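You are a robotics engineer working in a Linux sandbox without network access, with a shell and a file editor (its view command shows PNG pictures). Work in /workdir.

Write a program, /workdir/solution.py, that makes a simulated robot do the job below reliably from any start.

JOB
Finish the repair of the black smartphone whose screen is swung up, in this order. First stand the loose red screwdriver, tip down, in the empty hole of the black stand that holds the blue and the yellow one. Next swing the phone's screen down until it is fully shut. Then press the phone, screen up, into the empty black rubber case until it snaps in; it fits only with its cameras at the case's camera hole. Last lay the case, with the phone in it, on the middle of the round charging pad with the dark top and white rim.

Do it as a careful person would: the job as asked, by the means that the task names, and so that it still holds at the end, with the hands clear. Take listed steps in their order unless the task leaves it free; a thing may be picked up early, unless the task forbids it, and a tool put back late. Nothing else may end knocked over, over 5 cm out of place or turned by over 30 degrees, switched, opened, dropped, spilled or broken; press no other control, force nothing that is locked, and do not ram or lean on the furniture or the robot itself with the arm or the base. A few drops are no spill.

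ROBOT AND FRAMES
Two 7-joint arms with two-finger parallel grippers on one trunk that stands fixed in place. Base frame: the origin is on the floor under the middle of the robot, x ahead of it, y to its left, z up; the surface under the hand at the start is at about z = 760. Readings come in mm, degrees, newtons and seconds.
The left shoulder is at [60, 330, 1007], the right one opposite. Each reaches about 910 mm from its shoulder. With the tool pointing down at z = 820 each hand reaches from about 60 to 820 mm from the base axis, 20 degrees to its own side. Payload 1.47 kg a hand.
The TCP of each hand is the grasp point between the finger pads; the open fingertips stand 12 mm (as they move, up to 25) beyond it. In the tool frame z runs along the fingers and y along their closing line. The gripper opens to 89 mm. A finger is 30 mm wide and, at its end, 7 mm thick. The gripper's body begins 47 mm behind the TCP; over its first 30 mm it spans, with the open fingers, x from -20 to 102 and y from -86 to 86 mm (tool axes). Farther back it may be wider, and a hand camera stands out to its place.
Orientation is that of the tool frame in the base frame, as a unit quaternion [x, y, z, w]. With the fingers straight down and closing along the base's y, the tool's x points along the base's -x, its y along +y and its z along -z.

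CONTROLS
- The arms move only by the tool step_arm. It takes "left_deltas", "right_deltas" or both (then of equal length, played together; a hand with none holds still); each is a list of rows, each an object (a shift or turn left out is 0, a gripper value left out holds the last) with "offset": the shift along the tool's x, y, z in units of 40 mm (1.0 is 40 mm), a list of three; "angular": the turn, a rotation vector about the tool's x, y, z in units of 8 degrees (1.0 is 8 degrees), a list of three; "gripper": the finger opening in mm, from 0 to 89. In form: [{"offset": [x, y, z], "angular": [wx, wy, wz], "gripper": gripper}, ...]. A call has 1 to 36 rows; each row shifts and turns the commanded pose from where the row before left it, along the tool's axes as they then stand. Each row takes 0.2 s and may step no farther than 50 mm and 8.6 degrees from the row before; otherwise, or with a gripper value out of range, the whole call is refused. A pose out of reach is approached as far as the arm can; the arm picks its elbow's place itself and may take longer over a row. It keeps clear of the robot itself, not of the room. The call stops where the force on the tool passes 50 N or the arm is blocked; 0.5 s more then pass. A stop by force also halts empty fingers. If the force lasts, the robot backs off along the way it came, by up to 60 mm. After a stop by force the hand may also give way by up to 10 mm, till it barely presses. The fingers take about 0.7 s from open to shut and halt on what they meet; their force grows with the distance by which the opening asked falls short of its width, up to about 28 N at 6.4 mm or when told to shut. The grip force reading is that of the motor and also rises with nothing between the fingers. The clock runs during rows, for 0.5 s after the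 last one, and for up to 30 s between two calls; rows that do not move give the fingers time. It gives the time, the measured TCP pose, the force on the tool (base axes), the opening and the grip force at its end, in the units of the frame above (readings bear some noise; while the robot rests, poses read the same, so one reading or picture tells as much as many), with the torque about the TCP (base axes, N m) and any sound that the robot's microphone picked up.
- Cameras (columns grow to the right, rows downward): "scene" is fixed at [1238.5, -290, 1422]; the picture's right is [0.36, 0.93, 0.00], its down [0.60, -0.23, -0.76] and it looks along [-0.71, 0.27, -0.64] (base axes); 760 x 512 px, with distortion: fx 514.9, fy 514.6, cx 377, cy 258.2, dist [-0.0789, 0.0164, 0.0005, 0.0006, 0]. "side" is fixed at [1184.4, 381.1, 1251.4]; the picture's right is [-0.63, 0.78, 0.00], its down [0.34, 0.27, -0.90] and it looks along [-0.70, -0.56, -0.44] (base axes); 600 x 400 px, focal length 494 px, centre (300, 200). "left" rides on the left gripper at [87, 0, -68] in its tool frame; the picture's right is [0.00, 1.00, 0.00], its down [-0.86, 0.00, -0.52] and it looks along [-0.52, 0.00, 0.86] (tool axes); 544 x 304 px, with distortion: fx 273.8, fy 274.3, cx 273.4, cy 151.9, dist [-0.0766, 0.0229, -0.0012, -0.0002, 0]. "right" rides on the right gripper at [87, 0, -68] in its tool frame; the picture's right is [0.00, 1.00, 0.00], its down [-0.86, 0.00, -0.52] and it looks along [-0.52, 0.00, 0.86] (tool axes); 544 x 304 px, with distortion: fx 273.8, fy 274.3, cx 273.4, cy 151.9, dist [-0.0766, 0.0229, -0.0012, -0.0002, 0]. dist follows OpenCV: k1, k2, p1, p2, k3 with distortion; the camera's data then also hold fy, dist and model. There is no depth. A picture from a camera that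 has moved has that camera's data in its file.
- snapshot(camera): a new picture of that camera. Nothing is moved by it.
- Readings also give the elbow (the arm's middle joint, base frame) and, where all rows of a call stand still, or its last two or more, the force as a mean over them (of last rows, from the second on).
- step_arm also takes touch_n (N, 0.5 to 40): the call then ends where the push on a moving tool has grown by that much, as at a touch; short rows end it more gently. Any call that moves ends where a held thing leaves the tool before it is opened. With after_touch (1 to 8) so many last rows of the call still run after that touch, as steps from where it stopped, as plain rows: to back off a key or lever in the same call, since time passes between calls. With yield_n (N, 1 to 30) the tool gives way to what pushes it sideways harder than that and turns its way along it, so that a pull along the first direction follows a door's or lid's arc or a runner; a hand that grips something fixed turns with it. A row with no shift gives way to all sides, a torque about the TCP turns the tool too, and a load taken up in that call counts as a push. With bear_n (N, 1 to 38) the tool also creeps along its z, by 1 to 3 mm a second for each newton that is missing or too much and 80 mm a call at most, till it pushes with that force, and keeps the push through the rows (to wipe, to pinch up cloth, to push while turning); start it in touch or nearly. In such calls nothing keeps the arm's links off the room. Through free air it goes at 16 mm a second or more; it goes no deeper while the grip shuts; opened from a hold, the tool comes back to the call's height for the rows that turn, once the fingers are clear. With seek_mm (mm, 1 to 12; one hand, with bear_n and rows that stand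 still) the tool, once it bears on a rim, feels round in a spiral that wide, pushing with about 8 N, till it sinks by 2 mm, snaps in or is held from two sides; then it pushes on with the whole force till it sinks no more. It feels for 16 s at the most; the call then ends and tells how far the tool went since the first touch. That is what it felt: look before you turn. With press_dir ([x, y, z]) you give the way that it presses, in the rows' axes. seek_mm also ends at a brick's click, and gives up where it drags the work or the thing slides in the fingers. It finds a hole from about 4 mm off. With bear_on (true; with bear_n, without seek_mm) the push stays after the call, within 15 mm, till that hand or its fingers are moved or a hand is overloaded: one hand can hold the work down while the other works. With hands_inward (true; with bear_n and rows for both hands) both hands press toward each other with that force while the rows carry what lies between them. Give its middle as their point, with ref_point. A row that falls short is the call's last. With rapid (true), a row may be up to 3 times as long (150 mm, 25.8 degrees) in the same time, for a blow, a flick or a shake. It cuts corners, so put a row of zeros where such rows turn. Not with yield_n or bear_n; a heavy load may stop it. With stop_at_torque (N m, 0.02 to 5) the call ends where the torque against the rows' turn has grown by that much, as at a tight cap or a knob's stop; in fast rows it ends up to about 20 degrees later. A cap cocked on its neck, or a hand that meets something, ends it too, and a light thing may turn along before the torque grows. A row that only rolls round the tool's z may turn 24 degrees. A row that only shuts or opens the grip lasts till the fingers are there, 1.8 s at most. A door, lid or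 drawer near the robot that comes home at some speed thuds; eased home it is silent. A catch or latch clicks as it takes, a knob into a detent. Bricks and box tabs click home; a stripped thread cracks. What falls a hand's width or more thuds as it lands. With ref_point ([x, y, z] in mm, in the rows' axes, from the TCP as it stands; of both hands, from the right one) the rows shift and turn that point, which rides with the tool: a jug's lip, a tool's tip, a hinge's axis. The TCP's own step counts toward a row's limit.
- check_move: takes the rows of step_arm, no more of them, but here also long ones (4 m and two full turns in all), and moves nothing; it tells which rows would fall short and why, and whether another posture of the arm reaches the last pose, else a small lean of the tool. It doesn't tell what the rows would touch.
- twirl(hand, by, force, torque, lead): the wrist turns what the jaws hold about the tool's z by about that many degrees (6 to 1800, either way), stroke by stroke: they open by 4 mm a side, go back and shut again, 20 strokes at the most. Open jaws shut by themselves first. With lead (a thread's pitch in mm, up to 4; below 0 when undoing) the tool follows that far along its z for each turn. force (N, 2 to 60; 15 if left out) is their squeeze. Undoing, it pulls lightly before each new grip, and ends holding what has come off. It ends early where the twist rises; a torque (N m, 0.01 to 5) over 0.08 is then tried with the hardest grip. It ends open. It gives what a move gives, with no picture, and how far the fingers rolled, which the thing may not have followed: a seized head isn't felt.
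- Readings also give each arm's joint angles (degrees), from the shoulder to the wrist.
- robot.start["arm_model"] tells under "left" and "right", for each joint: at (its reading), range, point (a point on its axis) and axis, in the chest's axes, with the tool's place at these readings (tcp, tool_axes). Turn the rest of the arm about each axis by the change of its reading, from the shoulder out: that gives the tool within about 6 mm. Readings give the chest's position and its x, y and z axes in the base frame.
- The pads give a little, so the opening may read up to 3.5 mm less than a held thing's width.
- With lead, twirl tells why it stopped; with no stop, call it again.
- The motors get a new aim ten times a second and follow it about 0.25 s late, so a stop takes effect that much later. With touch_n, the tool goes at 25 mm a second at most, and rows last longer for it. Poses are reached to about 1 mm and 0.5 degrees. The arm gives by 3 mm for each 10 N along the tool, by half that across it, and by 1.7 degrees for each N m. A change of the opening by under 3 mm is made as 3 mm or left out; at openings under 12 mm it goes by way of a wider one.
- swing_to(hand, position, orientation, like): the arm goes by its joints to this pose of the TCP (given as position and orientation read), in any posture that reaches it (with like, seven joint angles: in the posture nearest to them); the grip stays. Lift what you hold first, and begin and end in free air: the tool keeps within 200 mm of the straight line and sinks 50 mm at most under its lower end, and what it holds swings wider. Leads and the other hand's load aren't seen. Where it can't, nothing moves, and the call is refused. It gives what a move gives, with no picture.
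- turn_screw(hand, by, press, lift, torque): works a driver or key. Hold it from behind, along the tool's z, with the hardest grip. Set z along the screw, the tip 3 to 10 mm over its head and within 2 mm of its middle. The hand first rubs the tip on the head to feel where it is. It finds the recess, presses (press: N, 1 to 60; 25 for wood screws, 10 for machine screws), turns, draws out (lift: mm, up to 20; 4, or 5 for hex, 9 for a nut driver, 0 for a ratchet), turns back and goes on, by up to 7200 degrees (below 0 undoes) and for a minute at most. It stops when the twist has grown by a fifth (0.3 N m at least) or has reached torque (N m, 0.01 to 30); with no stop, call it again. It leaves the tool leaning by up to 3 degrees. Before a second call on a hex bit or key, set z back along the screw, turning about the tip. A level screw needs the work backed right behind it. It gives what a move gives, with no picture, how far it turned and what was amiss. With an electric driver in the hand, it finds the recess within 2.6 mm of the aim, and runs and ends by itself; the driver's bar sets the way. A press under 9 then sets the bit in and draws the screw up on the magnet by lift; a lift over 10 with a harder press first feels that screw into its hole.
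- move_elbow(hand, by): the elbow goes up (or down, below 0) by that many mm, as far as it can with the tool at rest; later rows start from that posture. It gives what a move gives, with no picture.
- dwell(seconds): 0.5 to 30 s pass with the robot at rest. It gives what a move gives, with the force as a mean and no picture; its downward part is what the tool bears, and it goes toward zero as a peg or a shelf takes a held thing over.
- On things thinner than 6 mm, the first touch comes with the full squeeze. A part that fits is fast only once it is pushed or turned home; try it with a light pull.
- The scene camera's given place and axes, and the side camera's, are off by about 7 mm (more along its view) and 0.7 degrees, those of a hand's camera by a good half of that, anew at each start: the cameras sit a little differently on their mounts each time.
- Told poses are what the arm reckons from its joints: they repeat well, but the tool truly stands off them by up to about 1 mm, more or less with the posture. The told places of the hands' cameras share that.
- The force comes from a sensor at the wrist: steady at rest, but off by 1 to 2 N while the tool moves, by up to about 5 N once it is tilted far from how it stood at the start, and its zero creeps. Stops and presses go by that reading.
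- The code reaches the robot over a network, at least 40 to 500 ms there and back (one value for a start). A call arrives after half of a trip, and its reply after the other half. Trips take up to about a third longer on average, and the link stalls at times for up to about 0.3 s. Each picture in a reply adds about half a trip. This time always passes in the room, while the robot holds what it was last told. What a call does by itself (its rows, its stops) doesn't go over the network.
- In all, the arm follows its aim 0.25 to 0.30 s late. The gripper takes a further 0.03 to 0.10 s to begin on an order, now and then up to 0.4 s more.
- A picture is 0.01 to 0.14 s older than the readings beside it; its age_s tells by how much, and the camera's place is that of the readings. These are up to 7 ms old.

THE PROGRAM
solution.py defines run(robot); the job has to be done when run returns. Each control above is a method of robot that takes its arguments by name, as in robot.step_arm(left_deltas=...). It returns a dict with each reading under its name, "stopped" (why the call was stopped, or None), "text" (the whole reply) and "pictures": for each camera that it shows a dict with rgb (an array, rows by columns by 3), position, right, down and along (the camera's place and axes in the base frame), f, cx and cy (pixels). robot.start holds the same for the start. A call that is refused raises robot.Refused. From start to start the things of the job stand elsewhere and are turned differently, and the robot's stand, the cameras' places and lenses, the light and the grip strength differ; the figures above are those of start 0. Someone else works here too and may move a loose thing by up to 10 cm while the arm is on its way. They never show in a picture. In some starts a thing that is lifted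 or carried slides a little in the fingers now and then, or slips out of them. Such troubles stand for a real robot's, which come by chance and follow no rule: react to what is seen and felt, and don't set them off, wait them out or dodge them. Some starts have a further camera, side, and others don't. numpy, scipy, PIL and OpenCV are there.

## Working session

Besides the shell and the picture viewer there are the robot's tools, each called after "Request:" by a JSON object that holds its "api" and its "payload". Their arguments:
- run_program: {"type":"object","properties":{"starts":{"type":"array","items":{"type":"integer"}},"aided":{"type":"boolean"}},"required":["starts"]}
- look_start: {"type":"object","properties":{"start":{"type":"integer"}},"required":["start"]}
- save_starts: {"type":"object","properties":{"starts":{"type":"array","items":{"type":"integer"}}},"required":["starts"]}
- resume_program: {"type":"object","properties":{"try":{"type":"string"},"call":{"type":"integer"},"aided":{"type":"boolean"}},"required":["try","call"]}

Start 0 reads:
t: 0.0
left_position: [422.5, 188.7, 1085.0]
left_orientation: [0.0, 1.0, 0.0, 0.0]
left_force: [0.0, 0.0, 0.0]
left_ft_torque: [0.0, 0.0, 0.0]
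left_grip_width: 88.8
left_grasp_force: 0.0
left_joint angles: [82.8, -28.7, -47.2, 114.3, -20.7, 86.4, -139.3]
left_elbow: [84.0, 444.0, 1281.0]
right_position: [424.1, -185.5, 1044.6]
right_orientation: [0.001, 1.0, 0.001, -0.001]
right_force: [0.0, 0.0, 0.0]
right_ft_torque: [0.0, 0.0, 0.0]
right_grip_width: 88.8
right_grasp_force: 0.1
right_joint angles: [65.8, -22.0, -37.2, 121.1, -13.3, 77.2, -146.1]
right_elbow: [59.9, -407.9, 1294.1]
chest position: [-0.0, -0.1, 1007.0]
chest axes: [[1.0, 0.0002, 0.0], [-0.0002, 1.0, 0.0], [0.0, 0.0, 1.0]]
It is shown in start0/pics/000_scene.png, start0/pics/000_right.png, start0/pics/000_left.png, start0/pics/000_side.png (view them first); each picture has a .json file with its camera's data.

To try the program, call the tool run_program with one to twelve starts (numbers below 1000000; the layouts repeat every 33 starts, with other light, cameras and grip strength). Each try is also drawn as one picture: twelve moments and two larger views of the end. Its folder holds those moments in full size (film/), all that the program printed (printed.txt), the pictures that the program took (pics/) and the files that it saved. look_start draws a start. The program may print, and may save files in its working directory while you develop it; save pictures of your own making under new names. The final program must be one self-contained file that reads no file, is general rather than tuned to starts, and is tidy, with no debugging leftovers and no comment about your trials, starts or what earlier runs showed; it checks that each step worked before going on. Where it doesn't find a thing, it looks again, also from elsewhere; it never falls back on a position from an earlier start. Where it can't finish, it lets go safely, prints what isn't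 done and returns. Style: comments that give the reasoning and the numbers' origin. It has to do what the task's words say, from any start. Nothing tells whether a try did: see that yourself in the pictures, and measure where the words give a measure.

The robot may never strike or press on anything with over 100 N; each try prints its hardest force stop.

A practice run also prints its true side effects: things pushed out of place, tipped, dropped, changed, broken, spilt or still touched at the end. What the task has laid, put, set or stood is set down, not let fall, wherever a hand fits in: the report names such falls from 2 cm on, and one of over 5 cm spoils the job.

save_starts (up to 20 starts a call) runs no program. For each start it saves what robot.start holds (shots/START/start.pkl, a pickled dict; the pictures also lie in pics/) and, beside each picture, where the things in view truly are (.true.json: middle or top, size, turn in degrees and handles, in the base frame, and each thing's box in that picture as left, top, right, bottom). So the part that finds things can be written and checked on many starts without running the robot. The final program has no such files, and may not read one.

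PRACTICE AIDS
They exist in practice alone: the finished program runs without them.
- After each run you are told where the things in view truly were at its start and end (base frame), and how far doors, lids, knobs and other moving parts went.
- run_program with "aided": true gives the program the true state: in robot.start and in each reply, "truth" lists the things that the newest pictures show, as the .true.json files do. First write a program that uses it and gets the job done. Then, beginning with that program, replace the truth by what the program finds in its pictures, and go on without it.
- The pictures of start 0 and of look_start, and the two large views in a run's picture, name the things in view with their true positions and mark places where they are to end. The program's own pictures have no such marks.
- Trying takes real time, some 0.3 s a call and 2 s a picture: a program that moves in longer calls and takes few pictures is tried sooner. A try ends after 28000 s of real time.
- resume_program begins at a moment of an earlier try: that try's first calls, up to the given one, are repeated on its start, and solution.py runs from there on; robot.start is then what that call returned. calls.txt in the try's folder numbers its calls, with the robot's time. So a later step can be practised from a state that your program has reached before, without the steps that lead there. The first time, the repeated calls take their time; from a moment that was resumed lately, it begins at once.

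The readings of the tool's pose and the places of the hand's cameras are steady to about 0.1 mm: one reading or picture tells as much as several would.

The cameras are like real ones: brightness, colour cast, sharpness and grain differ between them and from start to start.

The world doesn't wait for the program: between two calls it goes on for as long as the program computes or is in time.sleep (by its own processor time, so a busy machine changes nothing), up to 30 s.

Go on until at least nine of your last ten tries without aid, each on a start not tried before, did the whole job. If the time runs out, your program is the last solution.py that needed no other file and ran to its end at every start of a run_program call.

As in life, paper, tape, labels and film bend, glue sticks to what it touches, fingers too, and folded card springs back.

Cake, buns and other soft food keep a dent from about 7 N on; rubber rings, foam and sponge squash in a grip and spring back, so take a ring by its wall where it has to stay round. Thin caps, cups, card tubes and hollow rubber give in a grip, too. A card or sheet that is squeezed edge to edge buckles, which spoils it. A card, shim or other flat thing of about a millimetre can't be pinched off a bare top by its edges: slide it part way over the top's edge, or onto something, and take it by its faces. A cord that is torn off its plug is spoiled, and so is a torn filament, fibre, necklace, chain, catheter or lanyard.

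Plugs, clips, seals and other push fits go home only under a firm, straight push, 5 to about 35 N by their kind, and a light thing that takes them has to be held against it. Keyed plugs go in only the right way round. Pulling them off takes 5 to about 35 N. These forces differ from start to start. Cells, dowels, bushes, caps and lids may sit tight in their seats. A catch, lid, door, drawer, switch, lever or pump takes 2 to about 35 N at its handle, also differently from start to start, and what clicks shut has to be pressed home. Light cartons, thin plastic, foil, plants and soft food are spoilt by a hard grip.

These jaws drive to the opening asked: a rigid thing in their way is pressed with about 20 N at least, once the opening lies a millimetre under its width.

```bash
cd /workdir; ls -laR . | head -50; cat start0/pics/*.json; nproc; python3 -c "import cv2, scipy, numpy, sys; print(cv2.__version__, scipy.__version__, numpy.__version__, sys.version)"
```

```text
.:
total 16
drwxr-xr-x  4 agent agent 4096 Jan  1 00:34 .
drwxr-xr-x 22 root  root  4096 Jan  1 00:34 ..
drwxr-xr-x  2 agent agent 4096 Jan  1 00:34 pics
drwxr-xr-x  3 agent agent 4096 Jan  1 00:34 start0

./pics:
total 8
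drwxr-xr-x 2 agent agent 4096 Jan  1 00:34 .
drwxr-xr-x 4 agent agent 4096 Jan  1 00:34 ..

./start0:
total 12
drwxr-xr-x 3 agent agent 4096 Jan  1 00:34 .
drwxr-xr-x 4 agent agent 4096 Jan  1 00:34 ..
drwxr-xr-x 2 agent agent 4096 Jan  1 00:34 pics

./start0/pics:
total 1512
drwxr-xr-x 2 agent agent   4096 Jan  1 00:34 .
drwxr-xr-x 3 agent agent   4096 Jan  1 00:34 ..
-rw-r--r-- 1 agent agent    273 Jan  1  1970 000_left.json
-rw-r--r-- 1 agent agent 306187 Jan  1  1970 000_left.png
-rw-r--r-- 1 agent agent    273 Jan  1  1970 000_right.json
-rw-r--r-- 1 agent agent 271462 Jan  1  1970 000_right.png
-rw-r--r-- 1 agent agent    273 Jan  1  1970 000_scene.json
-rw-r--r-- 1 agent agent 571495 Jan  1  1970 000_scene.png
-rw-r--r-- 1 agent agent    197 Jan  1  1970 000_side.json
-rw-r--r-- 1 agent agent 367130 Jan  1  1970 000_side.png
{"position": [336.7, 188.2, 1153.6], "right": [0.0015, 1.0, -0.0004], "down": [0.857, -0.0011, 0.5153], "along": [0.5153, -0.0012, -0.857], "f": 273.8, "cx": 273.4, "cy": 151.9, "fy": 274.3, "dist": [-0.0766, 0.0229, -0.0012, -0.0002, 0], "model": "radial", "age_s": 0.019}{"position": [337.1, -185.8, 1112.0], "right": [0.0036, 1.0, 0.001], "down": [0.8579, -0.0036, 0.5137], "along": [0.5137, -0.001, -0.8579], "f": 273.8, "cx": 273.4, "cy": 151.9, "fy": 274.3, "dist": [-0.0766, 0.0229, -0.0012, -0.0002, 0], "model": "radial", "age_s": 0.025}{"position": [1238.5, -290.0, 1422.0], "right": [0.3559, 0.9345, 0.0], "down": [0.6025, -0.2295, -0.7644], "along": [-0.7143, 0.272, -0.6448], "f": 514.9, "cx": 377.0, "cy": 258.2, "fy": 514.6, "dist": [-0.0789, 0.0164, 0.0005, 0.0006, 0], "model": "radial", "age_s": 0.08}{"position": [1184.4, 381.1, 1251.4], "right": [-0.6276, 0.7785, 0.0], "down": [0.3403, 0.2743, -0.8994], "along": [-0.7002, -0.5645, -0.4371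], "f": 493.6, "cx": 300.0, "cy": 200.0, "age_s": 0.084}2
4.12.0 1.16.1 2.3.5 3.13.15 (main, Aug  5 2026, 12:25:43) [GCC 15.3.0]
```

View /workdir/start0/pics/000_scene.png

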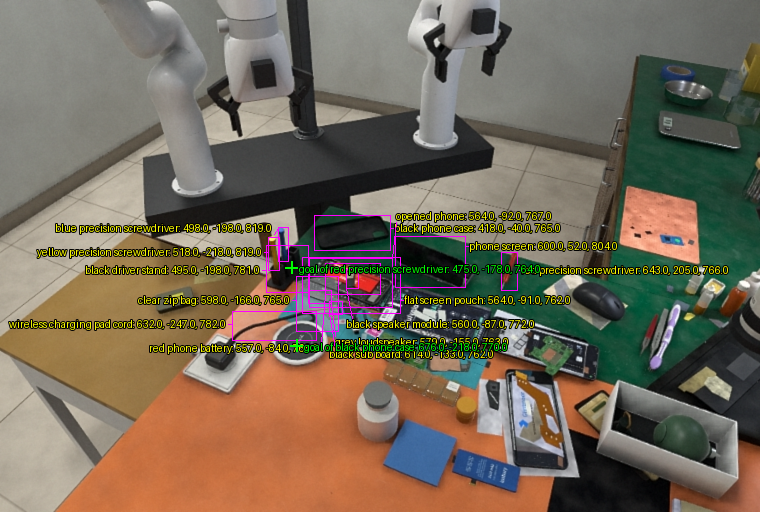

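View /workdir/start0/pics/000_right.png

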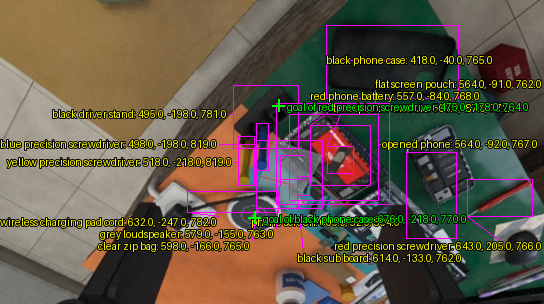

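View /workdir/start0/pics/000_left.png

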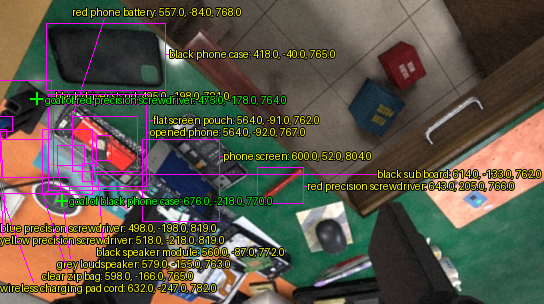

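View /workdir/start0/pics/000_side.png

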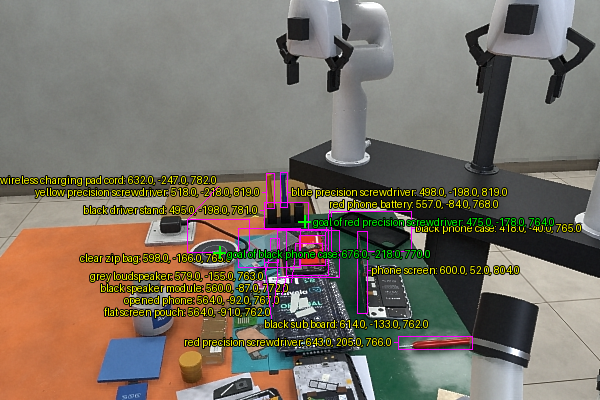

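Request:
{"api": "save_starts", "payload": {"starts": [0,1,2,3,4,5,6,7,8,9,10,11,12,13,14,15,16,17,18,19]}}

```text
shots/0: start.pkl, pics/000_scene.true.json, pics/000_right.true.json, pics/000_left.true.json, pics/000_side.true.json
shots/1: start.pkl, pics/000_scene.true.json, pics/000_right.true.json, pics/000_left.true.json, pics/000_side.true.json
shots/2: start.pkl, pics/000_scene.true.json, pics/000_right.true.json, pics/000_left.true.json, pics/000_side.true.json
shots/3: start.pkl, pics/000_scene.true.json, pics/000_right.true.json, pics/000_left.true.json, pics/000_side.true.json
shots/4: start.pkl, pics/000_scene.true.json, pics/000_right.true.json, pics/000_left.true.json, pics/000_side.true.json
shots/5: start.pkl, pics/000_scene.true.json, pics/000_right.true.json, pics/000_left.true.json, pics/000_side.true.json
shots/6: start.pkl, pics/000_scene.true.json, pics/000_right.true.json, pics/000_left.true.json, pics/000_side.true.json
shots/7: start.pkl, pics/000_scene.true.json, pics/000_right.true.json, pics/000_left.true.json, pics/000_side.true.json
shots/8: start.pkl, pics/000_scene.true.json, pics/000_right.true.json, pics/000_left.true.json, pics/000_side.true.json
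shots/9: start.pkl, pics/000_scene.true.json, pics/000_right.true.json, pics/000_left.true.json, pics/000_side.true.json
shots/10: start.pkl, pics/000_scene.true.json, pics/000_right.true.json, pics/000_left.true.json, pics/000_side.true.json
shots/11: start.pkl, pics/000_scene.true.json, pics/000_right.true.json, pics/000_left.true.json, pics/000_side.true.json
shots/12: start.pkl, pics/000_scene.true.json, pics/000_right.true.json, pics/000_left.true.json, pics/000_side.true.json
shots/13: start.pkl, pics/000_scene.true.json, pics/000_right.true.json, pics/000_left.true.json, pics/000_side.true.json
shots/14: start.pkl, pics/000_scene.true.json, pics/000_right.true.json, pics/000_left.true.json, pics/000_side.true.json
shots/15: start.pkl, pics/000_scene.true.json, pics/000_right.true.json, pics/000_left.true.json, pics/000_side.true.json
shots/16: start.pkl, pics/000_scene.true.json, pics/000_right.true.json, pics/000_left.true.json, pics/000_side.true.json
shots/17: start.pkl, pics/000_scene.true.json, pics/000_right.true.json, pics/000_left.true.json, pics/000_side.true.json
shots/18: start.pkl, pics/000_scene.true.json, pics/000_right.true.json, pics/000_left.true.json, pics/000_side.true.json
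shots/19: start.pkl, pics/000_scene.true.json, pics/000_right.true.json, pics/000_left.true.json, pics/000_side.true.json
```

Request:
{"api": "save_starts", "payload": {"starts": [20,21,22,23,24,25,26,27,28,29,30,31,32,33,34,35,36,37,38,39]}}

```text
shots/20: start.pkl, pics/000_scene.true.json, pics/000_right.true.json, pics/000_left.true.json, pics/000_side.true.json
shots/21: start.pkl, pics/000_scene.true.json, pics/000_right.true.json, pics/000_left.true.json, pics/000_side.true.json
shots/22: start.pkl, pics/000_scene.true.json, pics/000_right.true.json, pics/000_left.true.json, pics/000_side.true.json
shots/23: start.pkl, pics/000_scene.true.json, pics/000_right.true.json, pics/000_left.true.json, pics/000_side.true.json
shots/24: start.pkl, pics/000_scene.true.json, pics/000_right.true.json, pics/000_left.true.json, pics/000_side.true.json
shots/25: start.pkl, pics/000_scene.true.json, pics/000_right.true.json, pics/000_left.true.json, pics/000_side.true.json
shots/26: start.pkl, pics/000_scene.true.json, pics/000_right.true.json, pics/000_left.true.json, pics/000_side.true.json
shots/27: start.pkl, pics/000_scene.true.json, pics/000_right.true.json, pics/000_left.true.json, pics/000_side.true.json
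shots/28: start.pkl, pics/000_scene.true.json, pics/000_right.true.json, pics/000_left.true.json, pics/000_side.true.json
shots/29: start.pkl, pics/000_scene.true.json, pics/000_right.true.json, pics/000_left.true.json, pics/000_side.true.json
shots/30: start.pkl, pics/000_scene.true.json, pics/000_right.true.json, pics/000_left.true.json, pics/000_side.true.json
shots/31: start.pkl, pics/000_scene.true.json, pics/000_right.true.json, pics/000_left.true.json, pics/000_side.true.json
shots/32: start.pkl, pics/000_scene.true.json, pics/000_right.true.json, pics/000_left.true.json, pics/000_side.true.json
shots/33: start.pkl, pics/000_scene.true.json, pics/000_right.true.json, pics/000_left.true.json, pics/000_side.true.json
shots/34: start.pkl, pics/000_scene.true.json, pics/000_right.true.json, pics/000_left.true.json, pics/000_side.true.json
shots/35: start.pkl, pics/000_scene.true.json, pics/000_right.true.json, pics/000_left.true.json, pics/000_side.true.json
shots/36: start.pkl, pics/000_scene.true.json, pics/000_right.true.json, pics/000_left.true.json, pics/000_side.true.json
shots/37: start.pkl, pics/000_scene.true.json, pics/000_right.true.json, pics/000_left.true.json, pics/000_side.true.json
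shots/38: start.pkl, pics/000_scene.true.json, pics/000_right.true.json, pics/000_left.true.json, pics/000_side.true.json
shots/39: start.pkl, pics/000_scene.true.json, pics/000_right.true.json, pics/000_left.true.json, pics/000_side.true.json
```

```bash
cd /workdir; ls shots/0 shots/0/pics; cat shots/0/pics/000_scene.true.json; echo; python3 -c "
import pickle
d=pickle.load(open('shots/0/start.pkl','rb'))
for k,v in d.items():
    if k=='pictures':
        for c,p in v.items(): print(c,{a:(b if a!='rgb' else b.shape) for a,b in p.items()})
    else: print(k,v)
"
```

```text
shots/0:
pics
start.pkl

shots/0/pics:
000_left.json
000_left.png
000_left.true.json
000_right.json
000_right.png
000_right.true.json
000_scene.json
000_scene.png
000_scene.true.json
000_side.json
000_side.png
000_side.true.json
{"time_s": 0.0, "things": [{"name": "red precision screwdriver", "centre": [643.0, 205.0, 766.0], "size": [12.0, 12.0, 110.0], "yaw": -135.0, "tilt": 90, "foot_top_z": [759.0, 772.0], "box": [501, 252, 517, 290]}, {"name": "front driver stand hole", "top": [475.0, -178.0, 764.0], "size": [14.0, 14.0], "yaw": -135.0}, {"name": "phone screen", "centre": [600.0, 52.0, 804.0], "handles": [[631.0, 71.0, 839.0]], "moves": "turns", "axis": [0.8, 0.6, 0.0], "pivot": [599.0, 54.0, 768.0], "now": 95.0, "shut_open": [0.0, 115.0], "box": [395, 236, 465, 287]}, {"name": "black phone case", "centre": [418.0, -40.0, 765.0], "size": [152.0, 78.0, 10.0], "yaw": -94.0, "tilt": 0, "foot_top_z": [760.0, 770.0], "box": [314, 215, 390, 250]}, {"name": "charging pad", "top": [676.0, -218.0, 770.0], "size": [90.0, 90.0], "yaw": 144.0}, {"name": "blue precision screwdriver", "centre": [498.0, -198.0, 819.0], "size": [12.0, 12.0, 110.0], "yaw": -135.0, "tilt": 3, "foot_top_z": [764.0, 874.0], "box":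 [278, 227, 288, 261]}, {"name": "yellow precision screwdriver", "centre": [518.0, -218.0, 819.0], "size": [12.0, 12.0, 110.0], "yaw": -135.0, "tilt": 3, "foot_top_z": [764.0, 874.0], "box": [268, 237, 279, 270]}, {"name": "black driver stand", "centre": [495.0, -198.0, 781.0], "size": [44.0, 90.0, 42.0], "yaw": -135.0, "tilt": 0, "foot_top_z": [760.0, 802.0], "box": [266, 245, 308, 292]}, {"name": "black speaker module", "centre": [560.0, -87.0, 772.0], "size": [48.0, 23.0, 3.0], "yaw": 163.0, "tilt": 0, "foot_top_z": [770.0, 773.0], "box": [346, 269, 358, 288]}, {"name": "grey loudspeaker", "centre": [579.0, -155.0, 763.0], "size": [43.0, 16.0, 4.0], "yaw": -135.0, "tilt": 0, "foot_top_z": [761.0, 765.0], "box": [308, 290, 331, 303]}, {"name": "red phone battery", "centre": [557.0, -84.0, 768.0], "size": [99.0, 43.0, 5.0], "yaw": -139.0, "tilt": 0, "foot_top_z": [765.0, 770.0], "box": [325, 263, 380, 294]}, {"name": "opened phone", "centre": [564.0, -92.0, 767.0], "size": [148.0, 72.0, 7.0], "yaw": -139.0, "tilt": 0, "foot_top_z": [764.0, 771.0], "box": [309, 258, 392, 307]}, {"name": "flat screen pouch", "centre": [564.0, -91.0, 762.0], "size": [166.0, 93.0, 4.0], "yaw": -134.0, "tilt": 0, "foot_top_z": [760.0, 764.0], "box": [302, 257, 400, 313]}, {"name": "clear zip bag", "centre": [598.0, -166.0, 765.0], "corners": [[647.0, -219.0, 761.0], [668.0, -148.0, 762.0], [550.0, -114.0, 775.0], [528.0, -184.0, 767.0]], "top_z": 775.0, "own_corners": [[550.0, -114.0, 775.0], [528.0, -184.0, 767.0], [647.0, -219.0, 761.0], [668.0, -148.0, 762.0]], "lies_open": 1.0, "box": [296, 276, 338, 331]}, {"name": "wireless charging pad cord", "centre": [632.0, -247.0, 782.0], "corners": [[651.0, -325.0, 783.0], [636.0, -183.0, 766.0], [625.0, -182.0, 772.0], [651.0, -325.0, 783.0]], "top_z":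 791.0, "box": [232, 311, 316, 340]}, {"name": "black sub board", "centre": [614.0, -133.0, 762.0], "size": [31.0, 27.0, 1.0], "yaw": -135.0, "tilt": 0, "foot_top_z": [761.0, 762.0], "box": [329, 301, 342, 314]}]}
stopped None
text t: 0.0
left_position: [422.5, 188.7, 1085.0]
left_orientation: [0.0, 1.0, 0.0, 0.0]
left_force: [0.0, 0.0, 0.0]
left_ft_torque: [0.0, 0.0, 0.0]
left_grip_width: 88.8
left_grasp_force: 0.0
left_joint angles: [82.8, -28.7, -47.2, 114.3, -20.7, 86.4, -139.3]
left_elbow: [84.0, 444.0, 1281.0]
right_position: [424.1, -185.5, 1044.6]
right_orientation: [0.001, 1.0, 0.001, -0.001]
right_force: [0.0, 0.0, 0.0]
right_ft_torque: [0.0, 0.0, 0.0]
right_grip_width: 88.8
right_grasp_force: 0.1
right_joint angles: [65.8, -22.0, -37.2, 121.1, -13.3, 77.2, -146.1]
right_elbow: [59.9, -407.9, 1294.1]
chest position: [-0.0, -0.1, 1007.0]
chest axes: [[1.0, 0.0002, 0.0], [-0.0002, 1.0, 0.0], [0.0, 0.0, 1.0]]
t 0.0
left_position [422.5, 188.7, 1085.0]
left_orientation [0.0, 1.0, 0.0, 0.0]
left_force [0.0, 0.0, 0.0]
left_ft_torque [0.0, 0.0, 0.0]
left_grip_width 88.8
left_grasp_force 0.0
left_joint angles [82.8, -28.7, -47.2, 114.3, -20.7, 86.4, -139.3]
left_elbow [84.0, 444.0, 1281.0]
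right_position [424.1, -185.5, 1044.6]
right_orientation [0.001, 1.0, 0.001, -0.001]
right_force [0.0, 0.0, 0.0]
right_ft_torque [0.0, 0.0, 0.0]
right_grip_width 88.8
right_grasp_force 0.1
right_joint angles [65.8, -22.0, -37.2, 121.1, -13.3, 77.2, -146.1]
right_elbow [59.9, -407.9, 1294.1]
chest position [-0.0, -0.1, 1007.0]
chest axes [[1.0, 0.0002, 0.0], [-0.0002, 1.0, 0.0], [0.0, 0.0, 1.0]]
scene {'position': array([1238.5, -290. , 1422. ]), 'right': array([0.3559, 0.9345, 0.    ]), 'down': array([ 0.6025, -0.2295, -0.7644]), 'along': array([-0.7143,  0.272 , -0.6448]), 'f': 514.9, 'cx': 377.0, 'cy': 258.2, 'fy': 514.6, 'dist': array([-0.0789,  0.0164,  0.0005,  0.0006,  0.    ]), 'model': 'radial', 'age_s': 0.08, 'rgb': (512, 760, 3)}
right {'position': array([ 337.1, -185.8, 1112. ]), 'right': array([0.0036, 1.    , 0.001 ]), 'down': array([ 0.8579, -0.0036,  0.5137]), 'along': array([ 0.5137, -0.001 , -0.8579]), 'f': 273.8, 'cx': 273.4, 'cy': 151.9, 'fy': 274.3, 'dist': array([-0.0766,  0.0229, -0.0012, -0.0002,  0.    ]), 'model': 'radial', 'age_s': 0.025, 'rgb': (304, 544, 3)}
left {'position': array([ 336.7,  188.2, 1153.6]), 'right': array([ 1.5e-03,  1.0e+00, -4.0e-04]), 'down': array([ 0.857 , -0.0011,  0.5153]), 'along': array([ 0.5153, -0.0012, -0.857 ]), 'f': 273.8, 'cx': 273.4, 'cy': 151.9, 'fy': 274.3, 'dist': array([-0.0766,  0.0229, -0.0012, -0.0002,  0.    ]), 'model': 'radial', 'age_s': 0.019, 'rgb': (304, 544, 3)}
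side {'position': array([1184.4,  381.1, 1251.4]), 'right': array([-0.6276,  0.7785,  0.    ]), 'down': array([ 0.3403,  0.2743, -0.8994]), 'along': array([-0.7002, -0.5645, -0.4371]), 'f': 493.6, 'cx': 300.0, 'cy': 200.0, 'age_s': 0.084, 'rgb': (400, 600, 3)}
arm_model {'left': {'at': [82.78, -28.74, -47.2, 114.29, -20.72, 86.4, -139.31], 'range': [[-175.0, 175.0], [-116.0, 118.0], [-175.0, 175.0], [-3.0, 181.0], [-175.0, 175.0], [-95.0, 178.0], [-175.0, 175.0]], 'point': [[60.0, 330.0, 0.0], [60.0, 330.0, 0.0], [42.3, 469.8, 256.9], [84.4, 443.6, 274.1], [364.9, 238.4, 324.9], [364.9, 238.4, 324.9], [422.5, 188.9, 227.9]], 'axis': [[0.0, 0.0, -1.0], [0.9921, 0.1256, 0.0], [0.0604, -0.477, -0.8768], [0.5932, 0.7236, -0.3528], [-0.7565, 0.6509, 0.0629], [0.6522, 0.758, 0.0002], [0.0, -0.0003, 1.0]], 'slides': [False, False, False, False, False, False, False], 'tcp': [422.5, 188.9, 78.1], 'tool_axes': [[-1.0, 0.0004, 0.0], [0.0004, 1.0, 0.0003], [0.0, 0.0003, -1.0]]}, 'right': {'at': [65.81, -22.04, -37.19, 121.08, -13.32, 77.17, -146.14], 'range': [[-175.0, 175.0], [-116.0, 118.0], [-175.0, 175.0], [-3.0, 181.0], [-175.0, 175.0], [-95.0, 178.0], [-175.0, 175.0]], 'point': [[60.0, -330.0, 0.0], [60.0, -330.0, 0.0], [15.0, -430.3, 271.6], [59.8, -407.9, 287.3], [361.4, -228.1, 284.5], [361.4, -228.1, 284.5], [424.5, -185.8, 187.5]], 'axis': [[0.0, 0.0, 1.0], [-0.9122, 0.4098, 0.0], [-0.1537, -0.3422, 0.927], [-0.4971, 0.8375, 0.2268], [0.8107, 0.5415, -0.2226], [-0.555, 0.8319, 0.0022], [-0.0017, 0.0015, -1.0]], 'slides': [False, False, False, False, False, False, False], 'tcp': [424.2, -185.6, 37.7], 'tool_axes': [[-1.0, 0.0026, 0.0017], [0.0026, 1.0, 0.0015], [-0.0017, 0.0015, -1.0]]}}
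```

```bash
cd /workdir; mkdir -p v; cat > up.py <<'E'
import sys,cv2
# usage: up.py in out scale [x0 y0 x1 y1]
im=cv2.imread(sys.argv[1]); s=float(sys.argv[3])
if len(sys.argv)>4:
    x0,y0,x1,y1=map(int,sys.argv[4:8]); im=im[y0:y1,x0:x1]
cv2.imwrite(sys.argv[2],cv2.resize(im,None,fx=s,fy=s,interpolation=cv2.INTER_CUBIC))
E
python3 up.py shots/0/pics/000_scene.png v/a.png 3.5 170 190 560 400; python3 up.py shots/0/pics/000_right.png v/b.png 2.5;python3 up.py shots/0/pics/000_side.png v/c.png 3.5 130 150 500 380
python3 - <<'E'
import json,pickle
for s in range(40):
    T={}
    for c in ['scene','left','right','side']:
        try:
            for t in json.load(open(f'shots/{s}/pics/000_{c}.true.json'))['things']: T[t['name']]=t
        except FileNotFoundError: pass
    d=pickle.load(open(f'shots/{s}/start.pkl','rb'))
    def f(n):
        t=T.get(n)
        if not t: return '--'
        return f"{[int(x) for x in t.get('centre',t.get('top'))]} {t.get('yaw')}"
    h=[n for n in T if 'hole' in n]
    sc=T['phone screen']
    print(s,'drv',f('red precision screwdriver'),'| stand',f('black driver stand'),[x.split()[0] for x in h],'| ph',f('opened phone'),'| scr',sc['now'],sc['pivot'],sc['axis'],'| case',f('black phone case'),'| pad',f('charging pad'))
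E
```

```text
0 drv [643, 205, 766] -135.0 | stand [495, -198, 781] -135.0 ['front'] | ph [564, -92, 767] -139.0 | scr 95.0 [599.0, 54.0, 768.0] [0.8, 0.6, 0.0] | case [418, -40, 765] -94.0 | pad [676, -218, 770] 144.0
1 drv [537, 170, 766] -135.0 | stand [389, -233, 781] -135.0 ['front'] | ph [457, -127, 767] -139.0 | scr 95.0 [493.0, 18.0, 768.0] [0.8, 0.6, 0.0] | case [288, -91, 765] 164.0 | pad [571, -250, 770] -116.0
2 drv [643, 205, 766] -135.0 | stand [495, -198, 781] -135.0 ['front'] | ph [564, -92, 767] -139.0 | scr 95.0 [599.0, 54.0, 768.0] [0.8, 0.6, 0.0] | case [448, -19, 765] 54.0 | pad [676, -217, 770] 168.0
3 drv [310, 550, 766] -90.0 | stand [490, 160, 781] -90.0 ['front'] | ph -- | scr 95.0 [386.0, 412.0, 768.0] [0.14, 0.99, 0.0] | case [350, 205, 765] -83.0 | pad [627, 225, 770] 177.0
4 drv [573, 205, 766] -135.0 | stand [424, -198, 781] -135.0 ['front'] | ph -- | scr 95.0 [528.0, 54.0, 768.0] [0.8, 0.6, 0.0] | case [320, -49, 765] -43.0 | pad [605, -217, 770] 164.0
5 drv [573, 205, 766] -135.0 | stand [424, -198, 781] -135.0 ['front'] | ph [493, -92, 767] -139.0 | scr 95.0 [528.0, 54.0, 768.0] [0.8, 0.6, 0.0] | case [376, -11, 765] 120.0 | pad [605, -217, 770] -176.0
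6 drv [643, 205, 766] -135.0 | stand [495, -198, 781] -135.0 ['front'] | ph [564, -92, 767] -139.0 | scr 95.0 [599.0, 54.0, 768.0] [0.8, 0.6, 0.0] | case [414, 7, 765] -132.0 | pad [753, -414, 770] 126.0
7 drv [608, 170, 766] -135.0 | stand [460, -233, 781] -135.0 ['front'] | ph [528, -127, 767] -139.0 | scr 95.0 [564.0, 19.0, 768.0] [0.8, 0.6, 0.0] | case [367, -104, 765] 135.0 | pad [641, -253, 770] -148.0
8 drv [608, 240, 766] -135.0 | stand [460, -163, 781] -135.0 ['front'] | ph [528, -57, 767] -139.0 | scr 95.0 [564.0, 89.0, 768.0] [0.8, 0.6, 0.0] | case [357, -28, 765] 175.0 | pad [643, -176, 770] -121.0
9 drv [608, 241, 766] -135.0 | stand [460, -163, 781] -135.0 ['front'] | ph [528, -56, 767] -139.0 | scr 95.0 [564.0, 89.0, 768.0] [0.8, 0.6, 0.0] | case [400, 25, 765] 133.0 | pad [642, -178, 770] -118.0
10 drv [608, 241, 766] -135.0 | stand [460, -163, 781] -135.0 ['front'] | ph [528, -56, 767] -139.0 | scr 95.0 [564.0, 89.0, 768.0] [0.8, 0.6, 0.0] | case [392, -32, 765] -128.0 | pad [597, -219, 770] 115.0
11 drv [608, 240, 766] -135.0 | stand [460, -163, 781] -135.0 ['front'] | ph [528, -57, 767] -139.0 | scr 95.0 [564.0, 89.0, 768.0] [0.8, 0.6, 0.0] | case [394, 35, 765] -144.0 | pad [640, -182, 770] -171.0
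12 drv [608, 241, 766] -135.0 | stand [460, -163, 781] -135.0 ['front'] | ph [528, -56, 767] -139.0 | scr 95.0 [564.0, 89.0, 768.0] [0.8, 0.6, 0.0] | case [417, 28, 765] 138.0 | pad [640, -183, 770] 149.0
13 drv [608, 241, 766] -135.0 | stand [460, -163, 781] -135.0 ['front'] | ph [528, -56, 767] -139.0 | scr 95.0 [564.0, 89.0, 768.0] [0.8, 0.6, 0.0] | case [368, -30, 765] -49.0 | pad [638, -185, 770] 40.0
14 drv [608, 241, 766] -135.0 | stand [460, -163, 781] -135.0 ['front'] | ph [528, -56, 767] -139.0 | scr 95.0 [564.0, 89.0, 768.0] [0.8, 0.6, 0.0] | case [356, -23, 765] -6.0 | pad [640, -182, 770] 14.0
15 drv [310, 350, 766] -90.0 | stand [490, -40, 781] -90.0 ['front'] | ph [464, 83, 767] -94.0 | scr 95.0 [386.0, 212.0, 768.0] [0.14, 0.99, 0.0] | case [298, 9, 765] -72.0 | pad [632, 70, 770] 174.0
16 drv [573, 205, 766] -135.0 | stand [424, -198, 781] -135.0 ['front'] | ph [493, -92, 767] -139.0 | scr 95.0 [528.0, 54.0, 768.0] [0.8, 0.6, 0.0] | case [390, -30, 765] -138.0 | pad [605, -218, 770] 140.0
17 drv [260, 600, 766] -90.0 | stand -- ['front'] | ph -- | scr 95.0 [336.0, 462.0, 768.0] [0.14, 0.99, 0.0] | case [274, 241, 765] -109.0 | pad [582, 321, 770] 177.0
18 drv [260, 600, 766] -90.0 | stand [440, 210, 781] -90.0 ['front'] | ph -- | scr 95.0 [336.0, 462.0, 768.0] [0.14, 0.99, 0.0] | case [237, 288, 765] -86.0 | pad [577, 273, 770] 169.0
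19 drv [537, 170, 766] -135.0 | stand [389, -233, 781] -135.0 ['front'] | ph [457, -127, 767] -139.0 | scr 95.0 [493.0, 18.0, 768.0] [0.8, 0.6, 0.0] | case [293, -70, 765] -166.0 | pad [559, -264, 770] 120.0
20 drv [643, 205, 766] -135.0 | stand -- ['front'] | ph -- | scr 95.0 [599.0, 54.0, 768.0] [0.8, 0.6, 0.0] | case [443, 1, 765] 129.0 | pad [674, -219, 770] 33.0
21 drv [573, 205, 766] -135.0 | stand [424, -198, 781] -135.0 ['front'] | ph [493, -92, 767] -139.0 | scr 95.0 [528.0, 54.0, 768.0] [0.8, 0.6, 0.0] | case [314, -41, 765] 56.0 | pad [603, -219, 770] 35.0
22 drv [608, 240, 766] -135.0 | stand [460, -163, 781] -135.0 ['front'] | ph [528, -57, 767] -139.0 | scr 95.0 [564.0, 89.0, 768.0] [0.8, 0.6, 0.0] | case [367, -11, 765] 103.0 | pad [640, -182, 770] 0.0
23 drv [608, 241, 766] -135.0 | stand [460, -163, 781] -135.0 ['front'] | ph -- | scr 95.0 [564.0, 89.0, 768.0] [0.8, 0.6, 0.0] | case [380, -6, 765] 136.0 | pad [611, -207, 770] 134.0
24 drv [608, 241, 766] -135.0 | stand [460, -163, 781] -135.0 ['front'] | ph [528, -56, 767] -139.0 | scr 95.0 [564.0, 89.0, 768.0] [0.8, 0.6, 0.0] | case [371, 3, 765] -29.0 | pad [639, -183, 770] 30.0
25 drv [608, 241, 766] -135.0 | stand [460, -163, 781] -135.0 ['front'] | ph [528, -56, 767] -139.0 | scr 95.0 [564.0, 89.0, 768.0] [0.8, 0.6, 0.0] | case [421, 30, 765] -46.0 | pad [637, -187, 770] 125.0
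26 drv [608, 240, 766] -135.0 | stand [460, -163, 781] -135.0 ['front'] | ph [528, -57, 767] -139.0 | scr 95.0 [564.0, 89.0, 768.0] [0.8, 0.6, 0.0] | case [347, -26, 765] 117.0 | pad [640, -182, 770] -11.0
27 drv [608, 240, 766] -135.0 | stand [460, -163, 781] -135.0 ['front'] | ph [528, -57, 767] -139.0 | scr 95.0 [564.0, 89.0, 768.0] [0.8, 0.6, 0.0] | case [389, 30, 765] 49.0 | pad [640, -184, 770] 135.0
28 drv [260, 550, 766] -90.0 | stand -- ['front'] | ph -- | scr 95.0 [336.0, 412.0, 768.0] [0.14, 0.99, 0.0] | case [300, 205, 765] -83.0 | pad [581, 274, 770] 38.0
29 drv [608, 241, 766] -135.0 | stand [460, -163, 781] -135.0 ['front'] | ph [528, -56, 767] -139.0 | scr 95.0 [564.0, 89.0, 768.0] [0.8, 0.6, 0.0] | case [365, -23, 765] -65.0 | pad [639, -184, 770] 36.0
30 drv [573, 205, 766] -135.0 | stand [424, -198, 781] -135.0 ['front'] | ph -- | scr 95.0 [528.0, 54.0, 768.0] [0.8, 0.6, 0.0] | case [355, -30, 765] 31.0 | pad [603, -219, 770] 35.0
31 drv [573, 205, 766] -135.0 | stand [424, -198, 781] -135.0 ['front'] | ph [493, -92, 767] -139.0 | scr 95.0 [528.0, 54.0, 768.0] [0.8, 0.6, 0.0] | case [387, -46, 765] -141.0 | pad [605, -217, 770] -154.0
32 drv [608, 240, 766] -135.0 | stand [460, -163, 781] -135.0 ['front'] | ph [528, -57, 767] -139.0 | scr 95.0 [564.0, 89.0, 768.0] [0.8, 0.6, 0.0] | case [385, 13, 765] 0.0 | pad [640, -182, 770] 180.0
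33 drv [643, 205, 766] -135.0 | stand [495, -198, 781] -135.0 ['front'] | ph [564, -92, 767] -139.0 | scr 95.0 [599.0, 54.0, 768.0] [0.8, 0.6, 0.0] | case [418, -40, 765] -94.0 | pad [676, -218, 770] 144.0
34 drv [537, 170, 766] -135.0 | stand [389, -233, 781] -135.0 ['front'] | ph [458, -127, 767] -139.0 | scr 95.0 [493.0, 19.0, 768.0] [0.8, 0.6, 0.0] | case [288, -91, 765] 164.0 | pad [571, -250, 770] -116.0
35 drv [643, 205, 766] -135.0 | stand [495, -198, 781] -135.0 ['front'] | ph -- | scr 95.0 [599.0, 54.0, 768.0] [0.8, 0.6, 0.0] | case [448, -19, 765] 54.0 | pad [676, -217, 770] 168.0
36 drv [310, 550, 766] -90.0 | stand [490, 160, 781] -90.0 ['front'] | ph -- | scr 95.0 [386.0, 412.0, 768.0] [0.14, 0.99, 0.0] | case [350, 205, 765] -83.0 | pad [627, 225, 770] 177.0
37 drv [573, 205, 766] -135.0 | stand [424, -198, 781] -135.0 ['front'] | ph -- | scr 95.0 [528.0, 54.0, 768.0] [0.8, 0.6, 0.0] | case [320, -49, 765] -43.0 | pad [605, -217, 770] 164.0
38 drv [573, 205, 766] -135.0 | stand [424, -198, 781] -135.0 ['front'] | ph [493, -92, 767] -139.0 | scr 95.0 [528.0, 54.0, 768.0] [0.8, 0.6, 0.0] | case [376, -11, 765] 120.0 | pad [605, -217, 770] -176.0
39 drv [643, 205, 766] -135.0 | stand [495, -198, 781] -135.0 ['front'] | ph -- | scr 95.0 [599.0, 54.0, 768.0] [0.8, 0.6, 0.0] | case [414, 7, 765] -132.0 | pad [753, -414, 770] 126.0
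```

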